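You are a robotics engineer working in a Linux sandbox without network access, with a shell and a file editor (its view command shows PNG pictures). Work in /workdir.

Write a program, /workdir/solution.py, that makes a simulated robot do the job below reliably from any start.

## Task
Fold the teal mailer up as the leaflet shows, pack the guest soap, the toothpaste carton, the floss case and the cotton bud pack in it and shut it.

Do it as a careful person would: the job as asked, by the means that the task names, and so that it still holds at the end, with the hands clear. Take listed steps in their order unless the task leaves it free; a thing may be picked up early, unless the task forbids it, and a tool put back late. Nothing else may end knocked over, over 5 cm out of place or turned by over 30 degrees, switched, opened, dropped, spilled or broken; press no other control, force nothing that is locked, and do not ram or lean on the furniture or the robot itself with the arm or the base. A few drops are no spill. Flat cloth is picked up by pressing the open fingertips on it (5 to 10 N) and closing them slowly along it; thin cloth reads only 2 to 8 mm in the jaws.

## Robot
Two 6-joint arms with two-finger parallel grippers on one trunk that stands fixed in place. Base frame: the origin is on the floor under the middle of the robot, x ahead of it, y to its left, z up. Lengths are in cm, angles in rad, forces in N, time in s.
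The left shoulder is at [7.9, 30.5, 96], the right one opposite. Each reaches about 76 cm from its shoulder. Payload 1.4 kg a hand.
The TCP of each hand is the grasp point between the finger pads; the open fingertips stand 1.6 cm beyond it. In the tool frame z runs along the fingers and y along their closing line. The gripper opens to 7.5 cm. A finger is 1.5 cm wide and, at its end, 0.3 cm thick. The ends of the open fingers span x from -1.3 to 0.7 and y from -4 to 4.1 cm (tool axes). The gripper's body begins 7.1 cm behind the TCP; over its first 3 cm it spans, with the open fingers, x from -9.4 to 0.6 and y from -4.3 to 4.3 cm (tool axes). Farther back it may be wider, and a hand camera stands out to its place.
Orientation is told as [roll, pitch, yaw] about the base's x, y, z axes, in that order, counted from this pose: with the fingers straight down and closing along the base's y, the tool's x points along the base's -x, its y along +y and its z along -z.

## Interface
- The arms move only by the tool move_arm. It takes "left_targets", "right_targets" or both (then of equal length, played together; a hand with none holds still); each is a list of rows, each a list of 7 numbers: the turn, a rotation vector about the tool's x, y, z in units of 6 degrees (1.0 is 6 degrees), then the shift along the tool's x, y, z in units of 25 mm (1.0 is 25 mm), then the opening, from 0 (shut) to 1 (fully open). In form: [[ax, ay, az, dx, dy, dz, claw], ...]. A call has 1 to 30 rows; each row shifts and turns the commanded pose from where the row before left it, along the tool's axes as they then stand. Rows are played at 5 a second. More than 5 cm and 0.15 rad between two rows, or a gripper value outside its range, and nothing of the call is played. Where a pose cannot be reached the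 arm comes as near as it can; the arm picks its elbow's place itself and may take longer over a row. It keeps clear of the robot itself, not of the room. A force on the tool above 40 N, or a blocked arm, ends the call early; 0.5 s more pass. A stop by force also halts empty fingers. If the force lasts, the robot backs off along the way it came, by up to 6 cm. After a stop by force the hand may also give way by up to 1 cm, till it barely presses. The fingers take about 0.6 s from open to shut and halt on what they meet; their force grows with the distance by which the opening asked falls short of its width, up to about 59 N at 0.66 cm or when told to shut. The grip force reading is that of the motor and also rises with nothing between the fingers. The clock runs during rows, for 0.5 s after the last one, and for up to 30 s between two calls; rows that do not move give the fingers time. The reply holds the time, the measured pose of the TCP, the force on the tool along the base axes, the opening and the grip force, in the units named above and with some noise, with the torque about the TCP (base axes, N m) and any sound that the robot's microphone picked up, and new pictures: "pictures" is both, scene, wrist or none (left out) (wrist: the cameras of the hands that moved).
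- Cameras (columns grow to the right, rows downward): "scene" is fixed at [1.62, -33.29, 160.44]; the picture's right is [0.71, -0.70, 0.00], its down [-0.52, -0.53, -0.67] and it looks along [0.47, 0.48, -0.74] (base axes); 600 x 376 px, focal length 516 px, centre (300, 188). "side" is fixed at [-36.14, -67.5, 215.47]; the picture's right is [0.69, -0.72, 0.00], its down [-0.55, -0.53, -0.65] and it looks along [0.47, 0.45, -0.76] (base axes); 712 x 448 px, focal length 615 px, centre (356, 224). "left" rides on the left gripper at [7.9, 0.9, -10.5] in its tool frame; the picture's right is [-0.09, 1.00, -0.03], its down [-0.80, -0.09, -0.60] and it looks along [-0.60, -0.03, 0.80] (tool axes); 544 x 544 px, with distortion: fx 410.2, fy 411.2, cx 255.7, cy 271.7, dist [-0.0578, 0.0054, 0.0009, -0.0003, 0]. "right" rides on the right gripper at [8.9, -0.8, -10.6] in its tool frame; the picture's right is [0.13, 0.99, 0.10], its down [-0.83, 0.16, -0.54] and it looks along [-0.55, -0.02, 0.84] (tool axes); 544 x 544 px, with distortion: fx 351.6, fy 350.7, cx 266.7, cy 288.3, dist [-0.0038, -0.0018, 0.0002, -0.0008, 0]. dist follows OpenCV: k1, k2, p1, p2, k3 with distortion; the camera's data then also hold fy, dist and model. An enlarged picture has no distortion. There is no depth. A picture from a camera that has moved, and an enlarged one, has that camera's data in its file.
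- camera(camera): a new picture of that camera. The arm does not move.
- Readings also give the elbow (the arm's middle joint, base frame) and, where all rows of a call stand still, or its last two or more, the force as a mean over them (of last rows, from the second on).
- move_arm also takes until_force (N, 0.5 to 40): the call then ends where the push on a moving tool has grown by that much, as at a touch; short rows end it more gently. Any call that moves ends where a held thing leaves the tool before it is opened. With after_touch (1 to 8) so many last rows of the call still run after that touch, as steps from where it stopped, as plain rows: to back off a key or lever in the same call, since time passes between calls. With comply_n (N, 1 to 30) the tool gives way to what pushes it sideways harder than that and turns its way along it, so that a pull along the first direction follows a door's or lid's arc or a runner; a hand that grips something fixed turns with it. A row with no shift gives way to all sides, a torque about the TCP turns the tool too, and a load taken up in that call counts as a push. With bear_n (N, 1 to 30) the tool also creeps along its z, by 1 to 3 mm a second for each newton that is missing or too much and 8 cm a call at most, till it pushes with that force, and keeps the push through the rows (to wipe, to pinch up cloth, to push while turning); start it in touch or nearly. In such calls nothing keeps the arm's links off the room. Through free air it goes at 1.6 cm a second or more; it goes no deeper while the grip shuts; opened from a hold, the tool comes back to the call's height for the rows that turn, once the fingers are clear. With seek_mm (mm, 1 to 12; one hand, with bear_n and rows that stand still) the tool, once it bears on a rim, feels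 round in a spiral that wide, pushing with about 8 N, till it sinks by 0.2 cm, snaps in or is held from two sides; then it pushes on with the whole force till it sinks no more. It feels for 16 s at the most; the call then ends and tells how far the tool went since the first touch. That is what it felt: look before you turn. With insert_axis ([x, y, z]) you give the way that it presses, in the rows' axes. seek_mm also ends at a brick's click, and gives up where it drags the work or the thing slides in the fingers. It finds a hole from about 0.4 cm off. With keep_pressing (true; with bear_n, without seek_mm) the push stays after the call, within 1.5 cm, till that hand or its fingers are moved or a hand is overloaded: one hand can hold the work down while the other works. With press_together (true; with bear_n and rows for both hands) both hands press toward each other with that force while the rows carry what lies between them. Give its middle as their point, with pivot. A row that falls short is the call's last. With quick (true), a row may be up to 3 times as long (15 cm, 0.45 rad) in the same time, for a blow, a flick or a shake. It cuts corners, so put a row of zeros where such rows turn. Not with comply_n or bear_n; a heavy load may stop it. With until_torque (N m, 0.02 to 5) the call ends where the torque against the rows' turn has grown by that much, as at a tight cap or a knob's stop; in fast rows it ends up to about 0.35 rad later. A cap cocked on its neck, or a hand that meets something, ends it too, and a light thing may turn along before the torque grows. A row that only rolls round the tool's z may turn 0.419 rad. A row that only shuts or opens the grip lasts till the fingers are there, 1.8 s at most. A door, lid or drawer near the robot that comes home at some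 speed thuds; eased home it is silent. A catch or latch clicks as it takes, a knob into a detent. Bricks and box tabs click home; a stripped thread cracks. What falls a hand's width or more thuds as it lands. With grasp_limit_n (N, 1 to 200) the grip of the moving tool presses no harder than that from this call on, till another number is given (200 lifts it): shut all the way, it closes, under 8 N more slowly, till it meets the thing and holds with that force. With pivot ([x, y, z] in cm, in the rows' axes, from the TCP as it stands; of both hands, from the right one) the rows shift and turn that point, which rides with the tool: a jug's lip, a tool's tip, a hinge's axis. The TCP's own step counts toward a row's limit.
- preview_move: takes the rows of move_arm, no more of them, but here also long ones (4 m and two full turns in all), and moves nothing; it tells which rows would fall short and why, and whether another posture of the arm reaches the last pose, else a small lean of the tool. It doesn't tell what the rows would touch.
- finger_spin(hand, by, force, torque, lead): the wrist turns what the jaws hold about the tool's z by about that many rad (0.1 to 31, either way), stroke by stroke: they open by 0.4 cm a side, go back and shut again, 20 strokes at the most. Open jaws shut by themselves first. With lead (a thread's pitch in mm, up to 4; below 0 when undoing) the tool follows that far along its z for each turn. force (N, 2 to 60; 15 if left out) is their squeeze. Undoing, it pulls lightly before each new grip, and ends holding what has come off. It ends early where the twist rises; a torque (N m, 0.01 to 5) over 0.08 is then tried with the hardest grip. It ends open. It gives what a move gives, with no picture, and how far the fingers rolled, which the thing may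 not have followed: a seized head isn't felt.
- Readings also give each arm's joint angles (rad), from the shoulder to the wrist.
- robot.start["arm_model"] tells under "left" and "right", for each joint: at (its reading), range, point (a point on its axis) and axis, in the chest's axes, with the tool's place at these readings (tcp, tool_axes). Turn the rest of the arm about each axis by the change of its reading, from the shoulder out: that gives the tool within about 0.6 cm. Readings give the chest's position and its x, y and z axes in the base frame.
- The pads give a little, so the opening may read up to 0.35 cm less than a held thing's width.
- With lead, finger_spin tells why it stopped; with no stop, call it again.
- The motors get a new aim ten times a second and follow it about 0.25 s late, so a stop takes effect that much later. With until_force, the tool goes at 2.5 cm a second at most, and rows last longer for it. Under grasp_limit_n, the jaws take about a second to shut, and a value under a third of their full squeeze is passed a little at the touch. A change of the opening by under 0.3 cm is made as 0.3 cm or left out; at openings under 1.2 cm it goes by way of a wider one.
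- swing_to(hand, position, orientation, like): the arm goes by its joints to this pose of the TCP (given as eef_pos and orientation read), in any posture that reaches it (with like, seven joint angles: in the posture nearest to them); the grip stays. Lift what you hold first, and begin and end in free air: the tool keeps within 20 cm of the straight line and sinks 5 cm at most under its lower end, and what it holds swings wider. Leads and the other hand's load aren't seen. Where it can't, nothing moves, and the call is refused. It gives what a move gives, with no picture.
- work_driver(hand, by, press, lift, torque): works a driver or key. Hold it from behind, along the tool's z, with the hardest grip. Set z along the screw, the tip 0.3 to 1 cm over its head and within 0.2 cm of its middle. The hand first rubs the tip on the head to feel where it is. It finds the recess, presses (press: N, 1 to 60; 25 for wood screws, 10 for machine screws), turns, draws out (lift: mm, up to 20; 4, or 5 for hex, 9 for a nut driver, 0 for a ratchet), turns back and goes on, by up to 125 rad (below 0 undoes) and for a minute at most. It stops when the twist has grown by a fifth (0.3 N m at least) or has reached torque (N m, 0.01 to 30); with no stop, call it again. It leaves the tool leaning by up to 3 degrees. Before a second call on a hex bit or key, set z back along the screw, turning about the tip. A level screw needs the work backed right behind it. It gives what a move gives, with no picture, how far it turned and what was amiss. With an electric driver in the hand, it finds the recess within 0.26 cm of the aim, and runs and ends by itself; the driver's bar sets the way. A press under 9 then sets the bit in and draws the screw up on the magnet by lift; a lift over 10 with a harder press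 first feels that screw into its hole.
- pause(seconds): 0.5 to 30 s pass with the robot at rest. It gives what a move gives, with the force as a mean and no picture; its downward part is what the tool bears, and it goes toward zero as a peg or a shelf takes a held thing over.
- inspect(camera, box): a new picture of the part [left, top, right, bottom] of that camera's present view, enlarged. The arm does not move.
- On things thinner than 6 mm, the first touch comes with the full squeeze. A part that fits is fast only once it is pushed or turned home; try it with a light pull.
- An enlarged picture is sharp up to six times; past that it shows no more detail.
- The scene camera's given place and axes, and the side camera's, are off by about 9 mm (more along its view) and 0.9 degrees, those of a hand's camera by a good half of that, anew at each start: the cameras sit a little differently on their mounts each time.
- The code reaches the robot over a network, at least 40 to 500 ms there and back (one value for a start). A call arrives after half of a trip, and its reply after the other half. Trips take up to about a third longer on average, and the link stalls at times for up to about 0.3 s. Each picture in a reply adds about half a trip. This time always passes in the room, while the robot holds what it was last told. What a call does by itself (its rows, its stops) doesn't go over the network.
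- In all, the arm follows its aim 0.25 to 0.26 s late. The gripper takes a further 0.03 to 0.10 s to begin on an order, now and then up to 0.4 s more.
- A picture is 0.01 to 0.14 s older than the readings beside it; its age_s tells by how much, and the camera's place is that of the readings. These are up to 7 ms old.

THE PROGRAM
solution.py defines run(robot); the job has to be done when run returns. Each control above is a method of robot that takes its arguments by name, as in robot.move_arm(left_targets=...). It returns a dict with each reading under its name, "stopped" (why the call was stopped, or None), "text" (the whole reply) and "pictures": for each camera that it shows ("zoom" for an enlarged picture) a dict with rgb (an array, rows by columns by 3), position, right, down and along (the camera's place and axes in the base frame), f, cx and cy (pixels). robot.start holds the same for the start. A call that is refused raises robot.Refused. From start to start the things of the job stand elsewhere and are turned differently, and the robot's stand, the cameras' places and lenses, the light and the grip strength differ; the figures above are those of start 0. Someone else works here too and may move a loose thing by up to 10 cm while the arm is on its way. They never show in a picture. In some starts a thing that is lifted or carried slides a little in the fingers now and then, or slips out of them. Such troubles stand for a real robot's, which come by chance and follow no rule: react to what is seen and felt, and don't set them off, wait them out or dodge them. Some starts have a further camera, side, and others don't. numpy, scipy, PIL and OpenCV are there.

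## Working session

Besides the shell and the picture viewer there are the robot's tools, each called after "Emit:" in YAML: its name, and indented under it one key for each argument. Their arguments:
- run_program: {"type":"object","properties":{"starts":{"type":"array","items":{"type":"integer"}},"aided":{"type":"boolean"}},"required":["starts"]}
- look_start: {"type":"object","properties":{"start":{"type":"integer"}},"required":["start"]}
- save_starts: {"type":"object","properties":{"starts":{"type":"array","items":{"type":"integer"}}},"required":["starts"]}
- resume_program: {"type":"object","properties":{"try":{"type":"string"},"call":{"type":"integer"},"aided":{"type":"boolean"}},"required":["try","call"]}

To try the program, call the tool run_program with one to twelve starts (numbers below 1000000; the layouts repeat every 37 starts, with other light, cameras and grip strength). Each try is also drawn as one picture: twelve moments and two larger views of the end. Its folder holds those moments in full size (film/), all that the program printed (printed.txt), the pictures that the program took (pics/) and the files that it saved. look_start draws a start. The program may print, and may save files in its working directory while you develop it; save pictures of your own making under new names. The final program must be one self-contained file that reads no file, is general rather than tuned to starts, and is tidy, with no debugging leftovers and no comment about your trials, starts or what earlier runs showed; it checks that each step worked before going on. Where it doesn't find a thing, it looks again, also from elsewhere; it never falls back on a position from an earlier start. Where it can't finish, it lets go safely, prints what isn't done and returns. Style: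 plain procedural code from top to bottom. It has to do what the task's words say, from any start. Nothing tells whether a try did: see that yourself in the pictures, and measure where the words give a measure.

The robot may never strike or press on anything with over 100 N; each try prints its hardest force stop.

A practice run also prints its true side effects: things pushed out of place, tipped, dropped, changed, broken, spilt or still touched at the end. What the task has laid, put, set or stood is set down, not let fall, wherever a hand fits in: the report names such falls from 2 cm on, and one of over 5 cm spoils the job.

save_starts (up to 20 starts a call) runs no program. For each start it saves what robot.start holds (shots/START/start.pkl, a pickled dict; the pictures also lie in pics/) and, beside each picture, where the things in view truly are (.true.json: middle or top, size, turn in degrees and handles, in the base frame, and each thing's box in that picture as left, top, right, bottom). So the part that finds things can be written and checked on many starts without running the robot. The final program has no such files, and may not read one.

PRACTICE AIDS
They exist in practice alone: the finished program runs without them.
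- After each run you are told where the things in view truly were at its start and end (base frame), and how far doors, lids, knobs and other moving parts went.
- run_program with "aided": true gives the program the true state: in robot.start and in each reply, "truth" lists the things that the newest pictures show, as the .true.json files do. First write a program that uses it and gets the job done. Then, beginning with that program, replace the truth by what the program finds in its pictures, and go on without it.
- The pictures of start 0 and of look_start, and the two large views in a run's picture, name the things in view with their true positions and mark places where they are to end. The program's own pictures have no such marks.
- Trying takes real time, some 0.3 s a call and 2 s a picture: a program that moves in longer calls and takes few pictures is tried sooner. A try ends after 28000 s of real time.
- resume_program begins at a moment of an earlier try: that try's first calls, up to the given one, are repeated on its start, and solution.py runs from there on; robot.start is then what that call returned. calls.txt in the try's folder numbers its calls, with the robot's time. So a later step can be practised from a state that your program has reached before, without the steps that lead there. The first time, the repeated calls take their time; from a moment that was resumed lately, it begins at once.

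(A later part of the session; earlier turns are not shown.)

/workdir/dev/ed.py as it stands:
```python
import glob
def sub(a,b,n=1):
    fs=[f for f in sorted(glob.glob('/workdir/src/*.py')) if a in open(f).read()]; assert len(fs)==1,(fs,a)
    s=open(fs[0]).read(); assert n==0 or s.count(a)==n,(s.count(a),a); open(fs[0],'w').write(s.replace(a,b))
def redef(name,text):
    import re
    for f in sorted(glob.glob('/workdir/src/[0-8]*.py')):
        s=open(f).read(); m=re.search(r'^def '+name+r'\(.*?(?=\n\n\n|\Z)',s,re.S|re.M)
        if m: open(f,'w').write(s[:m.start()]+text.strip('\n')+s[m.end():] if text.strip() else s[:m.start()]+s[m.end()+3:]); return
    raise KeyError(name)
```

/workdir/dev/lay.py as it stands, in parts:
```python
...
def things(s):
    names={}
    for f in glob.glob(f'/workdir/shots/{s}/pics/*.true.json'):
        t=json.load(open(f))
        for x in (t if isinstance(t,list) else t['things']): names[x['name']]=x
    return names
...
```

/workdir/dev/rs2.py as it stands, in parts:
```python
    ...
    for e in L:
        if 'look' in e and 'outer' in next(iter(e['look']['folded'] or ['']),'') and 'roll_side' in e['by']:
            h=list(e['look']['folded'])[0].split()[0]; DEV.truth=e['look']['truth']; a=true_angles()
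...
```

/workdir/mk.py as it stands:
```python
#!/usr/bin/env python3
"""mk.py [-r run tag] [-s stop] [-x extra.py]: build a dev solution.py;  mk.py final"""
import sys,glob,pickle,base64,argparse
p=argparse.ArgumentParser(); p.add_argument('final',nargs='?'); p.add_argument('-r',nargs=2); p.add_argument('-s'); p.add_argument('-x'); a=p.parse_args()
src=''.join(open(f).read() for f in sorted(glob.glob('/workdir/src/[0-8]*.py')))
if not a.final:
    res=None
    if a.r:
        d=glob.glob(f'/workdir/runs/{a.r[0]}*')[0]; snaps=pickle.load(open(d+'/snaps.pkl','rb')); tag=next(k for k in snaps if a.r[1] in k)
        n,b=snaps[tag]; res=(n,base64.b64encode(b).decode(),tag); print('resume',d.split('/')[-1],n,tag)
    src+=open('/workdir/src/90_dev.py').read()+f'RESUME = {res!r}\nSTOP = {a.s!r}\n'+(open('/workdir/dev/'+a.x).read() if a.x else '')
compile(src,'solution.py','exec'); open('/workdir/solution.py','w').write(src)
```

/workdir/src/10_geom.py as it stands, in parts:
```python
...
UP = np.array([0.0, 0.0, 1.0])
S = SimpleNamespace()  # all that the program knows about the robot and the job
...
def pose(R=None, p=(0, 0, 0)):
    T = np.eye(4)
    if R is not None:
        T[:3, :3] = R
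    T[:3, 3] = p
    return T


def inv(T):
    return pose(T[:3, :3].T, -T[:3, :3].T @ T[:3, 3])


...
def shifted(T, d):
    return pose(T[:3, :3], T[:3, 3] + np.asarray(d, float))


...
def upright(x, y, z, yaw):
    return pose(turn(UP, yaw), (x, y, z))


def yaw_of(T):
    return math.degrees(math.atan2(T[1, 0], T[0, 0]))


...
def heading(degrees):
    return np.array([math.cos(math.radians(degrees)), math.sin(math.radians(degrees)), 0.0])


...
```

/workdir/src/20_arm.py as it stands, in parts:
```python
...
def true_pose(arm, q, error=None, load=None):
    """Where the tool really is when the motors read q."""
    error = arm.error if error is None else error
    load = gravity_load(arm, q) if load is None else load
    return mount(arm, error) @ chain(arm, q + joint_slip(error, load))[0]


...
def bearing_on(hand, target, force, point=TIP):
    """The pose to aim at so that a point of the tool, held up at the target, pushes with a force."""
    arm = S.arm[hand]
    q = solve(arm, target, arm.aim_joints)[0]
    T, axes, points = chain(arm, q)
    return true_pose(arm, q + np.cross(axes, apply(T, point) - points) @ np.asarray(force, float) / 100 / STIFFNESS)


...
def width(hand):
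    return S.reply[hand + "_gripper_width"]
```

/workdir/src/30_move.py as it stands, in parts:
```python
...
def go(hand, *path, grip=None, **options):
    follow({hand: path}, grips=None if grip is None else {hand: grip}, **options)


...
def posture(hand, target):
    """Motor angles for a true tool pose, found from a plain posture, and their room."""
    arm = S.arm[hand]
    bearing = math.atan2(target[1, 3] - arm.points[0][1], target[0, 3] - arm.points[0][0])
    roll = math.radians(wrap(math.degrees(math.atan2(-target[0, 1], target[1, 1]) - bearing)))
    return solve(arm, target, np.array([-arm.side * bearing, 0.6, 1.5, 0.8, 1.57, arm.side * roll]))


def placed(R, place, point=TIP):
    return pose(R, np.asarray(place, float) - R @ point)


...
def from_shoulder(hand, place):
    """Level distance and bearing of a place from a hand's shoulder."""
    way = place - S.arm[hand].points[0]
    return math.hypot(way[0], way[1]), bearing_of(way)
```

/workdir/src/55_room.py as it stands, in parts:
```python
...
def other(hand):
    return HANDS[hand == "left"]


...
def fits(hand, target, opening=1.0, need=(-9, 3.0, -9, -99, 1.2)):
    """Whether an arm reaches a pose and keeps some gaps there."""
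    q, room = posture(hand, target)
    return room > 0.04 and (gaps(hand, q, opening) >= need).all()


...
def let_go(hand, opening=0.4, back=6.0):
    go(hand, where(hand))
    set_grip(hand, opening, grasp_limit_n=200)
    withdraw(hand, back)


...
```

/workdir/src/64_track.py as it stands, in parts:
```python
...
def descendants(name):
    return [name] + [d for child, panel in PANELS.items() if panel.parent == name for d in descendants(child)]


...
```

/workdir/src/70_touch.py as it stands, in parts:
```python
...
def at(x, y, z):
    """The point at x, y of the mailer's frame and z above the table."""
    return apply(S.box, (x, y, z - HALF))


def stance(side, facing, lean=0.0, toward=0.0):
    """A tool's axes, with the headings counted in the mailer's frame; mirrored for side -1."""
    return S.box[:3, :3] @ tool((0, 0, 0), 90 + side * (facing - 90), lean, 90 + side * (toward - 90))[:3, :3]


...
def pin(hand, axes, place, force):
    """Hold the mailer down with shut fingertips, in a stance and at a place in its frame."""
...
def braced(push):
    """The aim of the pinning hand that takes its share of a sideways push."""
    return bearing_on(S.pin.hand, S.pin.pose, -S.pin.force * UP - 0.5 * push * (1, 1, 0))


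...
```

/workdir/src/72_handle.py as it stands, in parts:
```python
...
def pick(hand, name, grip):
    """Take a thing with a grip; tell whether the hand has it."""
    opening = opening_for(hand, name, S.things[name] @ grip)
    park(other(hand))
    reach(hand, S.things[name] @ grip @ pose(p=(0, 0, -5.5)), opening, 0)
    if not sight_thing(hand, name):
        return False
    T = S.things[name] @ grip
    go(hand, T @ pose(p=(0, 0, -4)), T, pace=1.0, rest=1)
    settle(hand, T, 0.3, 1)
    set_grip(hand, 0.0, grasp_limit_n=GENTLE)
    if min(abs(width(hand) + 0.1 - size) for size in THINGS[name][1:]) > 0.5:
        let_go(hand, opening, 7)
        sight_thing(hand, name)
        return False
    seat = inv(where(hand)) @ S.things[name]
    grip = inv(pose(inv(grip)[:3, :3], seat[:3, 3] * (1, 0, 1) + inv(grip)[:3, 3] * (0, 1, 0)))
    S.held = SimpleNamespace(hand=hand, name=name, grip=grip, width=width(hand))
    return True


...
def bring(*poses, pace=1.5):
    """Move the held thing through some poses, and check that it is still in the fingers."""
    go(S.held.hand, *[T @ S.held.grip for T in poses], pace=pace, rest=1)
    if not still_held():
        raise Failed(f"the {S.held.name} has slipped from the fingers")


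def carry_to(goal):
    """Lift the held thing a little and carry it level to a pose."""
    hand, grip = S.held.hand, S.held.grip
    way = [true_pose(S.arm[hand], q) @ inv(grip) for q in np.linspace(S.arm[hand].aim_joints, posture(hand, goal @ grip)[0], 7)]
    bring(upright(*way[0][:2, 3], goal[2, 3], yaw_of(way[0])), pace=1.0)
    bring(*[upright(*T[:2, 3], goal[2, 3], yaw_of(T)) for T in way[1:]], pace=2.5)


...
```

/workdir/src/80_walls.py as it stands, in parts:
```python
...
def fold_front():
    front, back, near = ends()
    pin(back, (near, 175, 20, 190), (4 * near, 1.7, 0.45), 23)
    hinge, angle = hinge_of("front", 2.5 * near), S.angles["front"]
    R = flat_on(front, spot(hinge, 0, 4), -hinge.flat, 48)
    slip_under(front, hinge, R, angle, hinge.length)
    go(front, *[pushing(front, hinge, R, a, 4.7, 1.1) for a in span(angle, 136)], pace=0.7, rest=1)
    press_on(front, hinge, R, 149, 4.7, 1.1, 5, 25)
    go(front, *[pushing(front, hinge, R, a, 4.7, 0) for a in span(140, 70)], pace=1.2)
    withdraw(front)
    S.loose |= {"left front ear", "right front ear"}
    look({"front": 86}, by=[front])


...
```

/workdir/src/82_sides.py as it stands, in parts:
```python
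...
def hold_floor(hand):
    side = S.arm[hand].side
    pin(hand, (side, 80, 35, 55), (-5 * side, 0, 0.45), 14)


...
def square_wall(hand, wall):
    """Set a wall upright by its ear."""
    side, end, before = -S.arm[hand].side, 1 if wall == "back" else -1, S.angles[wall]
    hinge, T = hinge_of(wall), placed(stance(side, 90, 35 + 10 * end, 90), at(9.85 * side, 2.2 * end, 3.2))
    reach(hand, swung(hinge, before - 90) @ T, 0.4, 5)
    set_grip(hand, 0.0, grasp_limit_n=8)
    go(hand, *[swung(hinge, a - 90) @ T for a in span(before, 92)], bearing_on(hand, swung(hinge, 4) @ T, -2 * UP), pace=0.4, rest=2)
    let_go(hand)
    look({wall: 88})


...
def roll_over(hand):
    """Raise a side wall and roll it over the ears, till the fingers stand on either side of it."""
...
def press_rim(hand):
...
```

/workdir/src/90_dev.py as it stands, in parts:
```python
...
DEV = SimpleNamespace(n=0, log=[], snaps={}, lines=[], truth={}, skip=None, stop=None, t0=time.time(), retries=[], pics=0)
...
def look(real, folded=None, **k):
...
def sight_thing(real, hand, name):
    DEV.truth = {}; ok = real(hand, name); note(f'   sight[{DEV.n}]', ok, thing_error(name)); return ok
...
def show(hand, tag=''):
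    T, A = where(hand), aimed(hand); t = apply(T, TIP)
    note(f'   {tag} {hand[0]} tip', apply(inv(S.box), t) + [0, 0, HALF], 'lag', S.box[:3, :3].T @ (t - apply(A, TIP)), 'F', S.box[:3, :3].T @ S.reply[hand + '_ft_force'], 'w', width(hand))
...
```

```bash
cd /workdir && cat > /tmp/e.py <<'EOF'
exec(open('/workdir/dev/ed.py').read())
redef('roll_side','''
def squeeze_wall(hand):
    """Squeeze a rolled wall's tabs across the floor, then draw them down into their slots with a light grip."""
    side = -S.arm[hand].side
    R = stance(side, 90, 30, 90)
    go(S.pin.hand, bearing_on(S.pin.hand, S.pin.pose, -6 * UP), pace=1.0)  # the wall shuts with a jerk
    for squeeze in (12, 24, 36, 200, 200):
        with suppress(Failed):
            go(hand, placed(R, at((10.48 - min(width(hand), 2.8) / 2) * side, 0.4, 1.2)), grip=0.0, rest=2, grasp_limit_n=squeeze)
        if width(hand) < 0.95:
            break
    go(S.pin.hand, braced(0 * UP), pace=1.0)
    T = placed(R, at(10.05 * side, 0.4, 1.2))
    go(hand, T, grip=0.84 / 7.5, grasp_limit_n=200, rest=3)
    go(hand, bearing_on(hand, T, -10 * UP), pace=0.7, rest=2)


def roll_side(hand):
    """Roll a side wall in and press it till its tabs click."""
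    hold_floor(other(hand))
    for wall, least in (("back", 180), ("front", 180), ("back", 83), ("front", 83)):
        if not S.latched and S.angles[hand + " outer"] < 25 and S.angles[wall] < least:
            square_wall(hand, wall)
    roll_over(hand)
    for _ in range(3):
        if not S.clicks:
            squeeze_wall(hand)
    let_go(hand, 0.4, 7)
    rolled = dict.fromkeys(descendants(hand + " outer"), 90.0)
    look(rolled, by=[hand])
    if S.angles[hand + " outer"] > (70 if S.clicks else 82):
        press_rim(hand)
        if S.clicks:
            locked = rolled | dict.fromkeys(("front", "back", hand + " front ear", hand + " back ear"), 90.0)
            S.angles, S.loose, S.latched, S.clicks = S.angles | locked, S.loose - set(locked), S.latched | {hand}, 0
''')
sub('''    if S.angles[hand + " outer"] > (70 if S.clicks else 82):
        press_rim(hand)''','''    if S.angles[hand + " outer"] > (70 if S.clicks else 82):
        S.angles |= rolled
        press_rim(hand)''')
sub('1 if wall == "back" else -1, S.angles[wall]','1 if wall == "back" else -1, min(S.angles[wall], 86)')
sub('''    S.loose |= {"left front ear", "right front ear"}
    look({"front": 86}, by=[front])''','''    look({"front": 86, "left front ear": -8, "right front ear": -8}, by=[front])''')
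redef('carry_to','''
def within_reach(hand, T):
    """A tool pose, moved toward the middle of the hand's range as far as is needed."""
    radius, bearing = from_shoulder(hand, T[:3, 3])
    return next((P for P in (shifted(T, d * heading(bearing)) for d in np.linspace(0, 30 - radius, 20)) if posture(hand, P)[1] > 0.04), T)


def carry_to(goal):
    """Lift the held thing a little and carry it level to a pose."""
    hand, grip = S.held.hand, S.held.grip
    way = [true_pose(S.arm[hand], q) @ inv(grip) for q in np.linspace(S.arm[hand].aim_joints, posture(hand, goal @ grip)[0], 7)]
    way = [within_reach(hand, upright(*T[:2, 3], goal[2, 3], yaw_of(T)) @ grip) @ inv(grip) for T in way]
    bring(way[0], pace=1.0)
    bring(*way[1:], pace=2.5)
''')
sub('''    if not sight_thing(hand, name):
        return False
    T = S.things[name] @ grip''','''    if not sight_thing(hand, name) or not fits(hand, S.things[name] @ grip):
        return False
    T = S.things[name] @ grip''')
EOF
python3 /tmp/e.py; cat > dev/x1.py <<'EOF'
@wrapped
def play(real, tracks, **o):
    try: real(tracks, **o)
    finally:
        if 'squeeze_wall' in DEV.log[-1]['by']:
            for h in tracks: show(h, f"[{DEV.n}] ask {S.arm[h].grip*7.5:.2f} lim {o.get('grasp_limit_n')} G {S.reply[h+'_gripper_force']}")
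EOF
./mk.py -r 077_start18 'lock the left side#1' -s 'pack the guest' -x x1.py
```

```text
resume 077_start18 395 lock the left side#1
```

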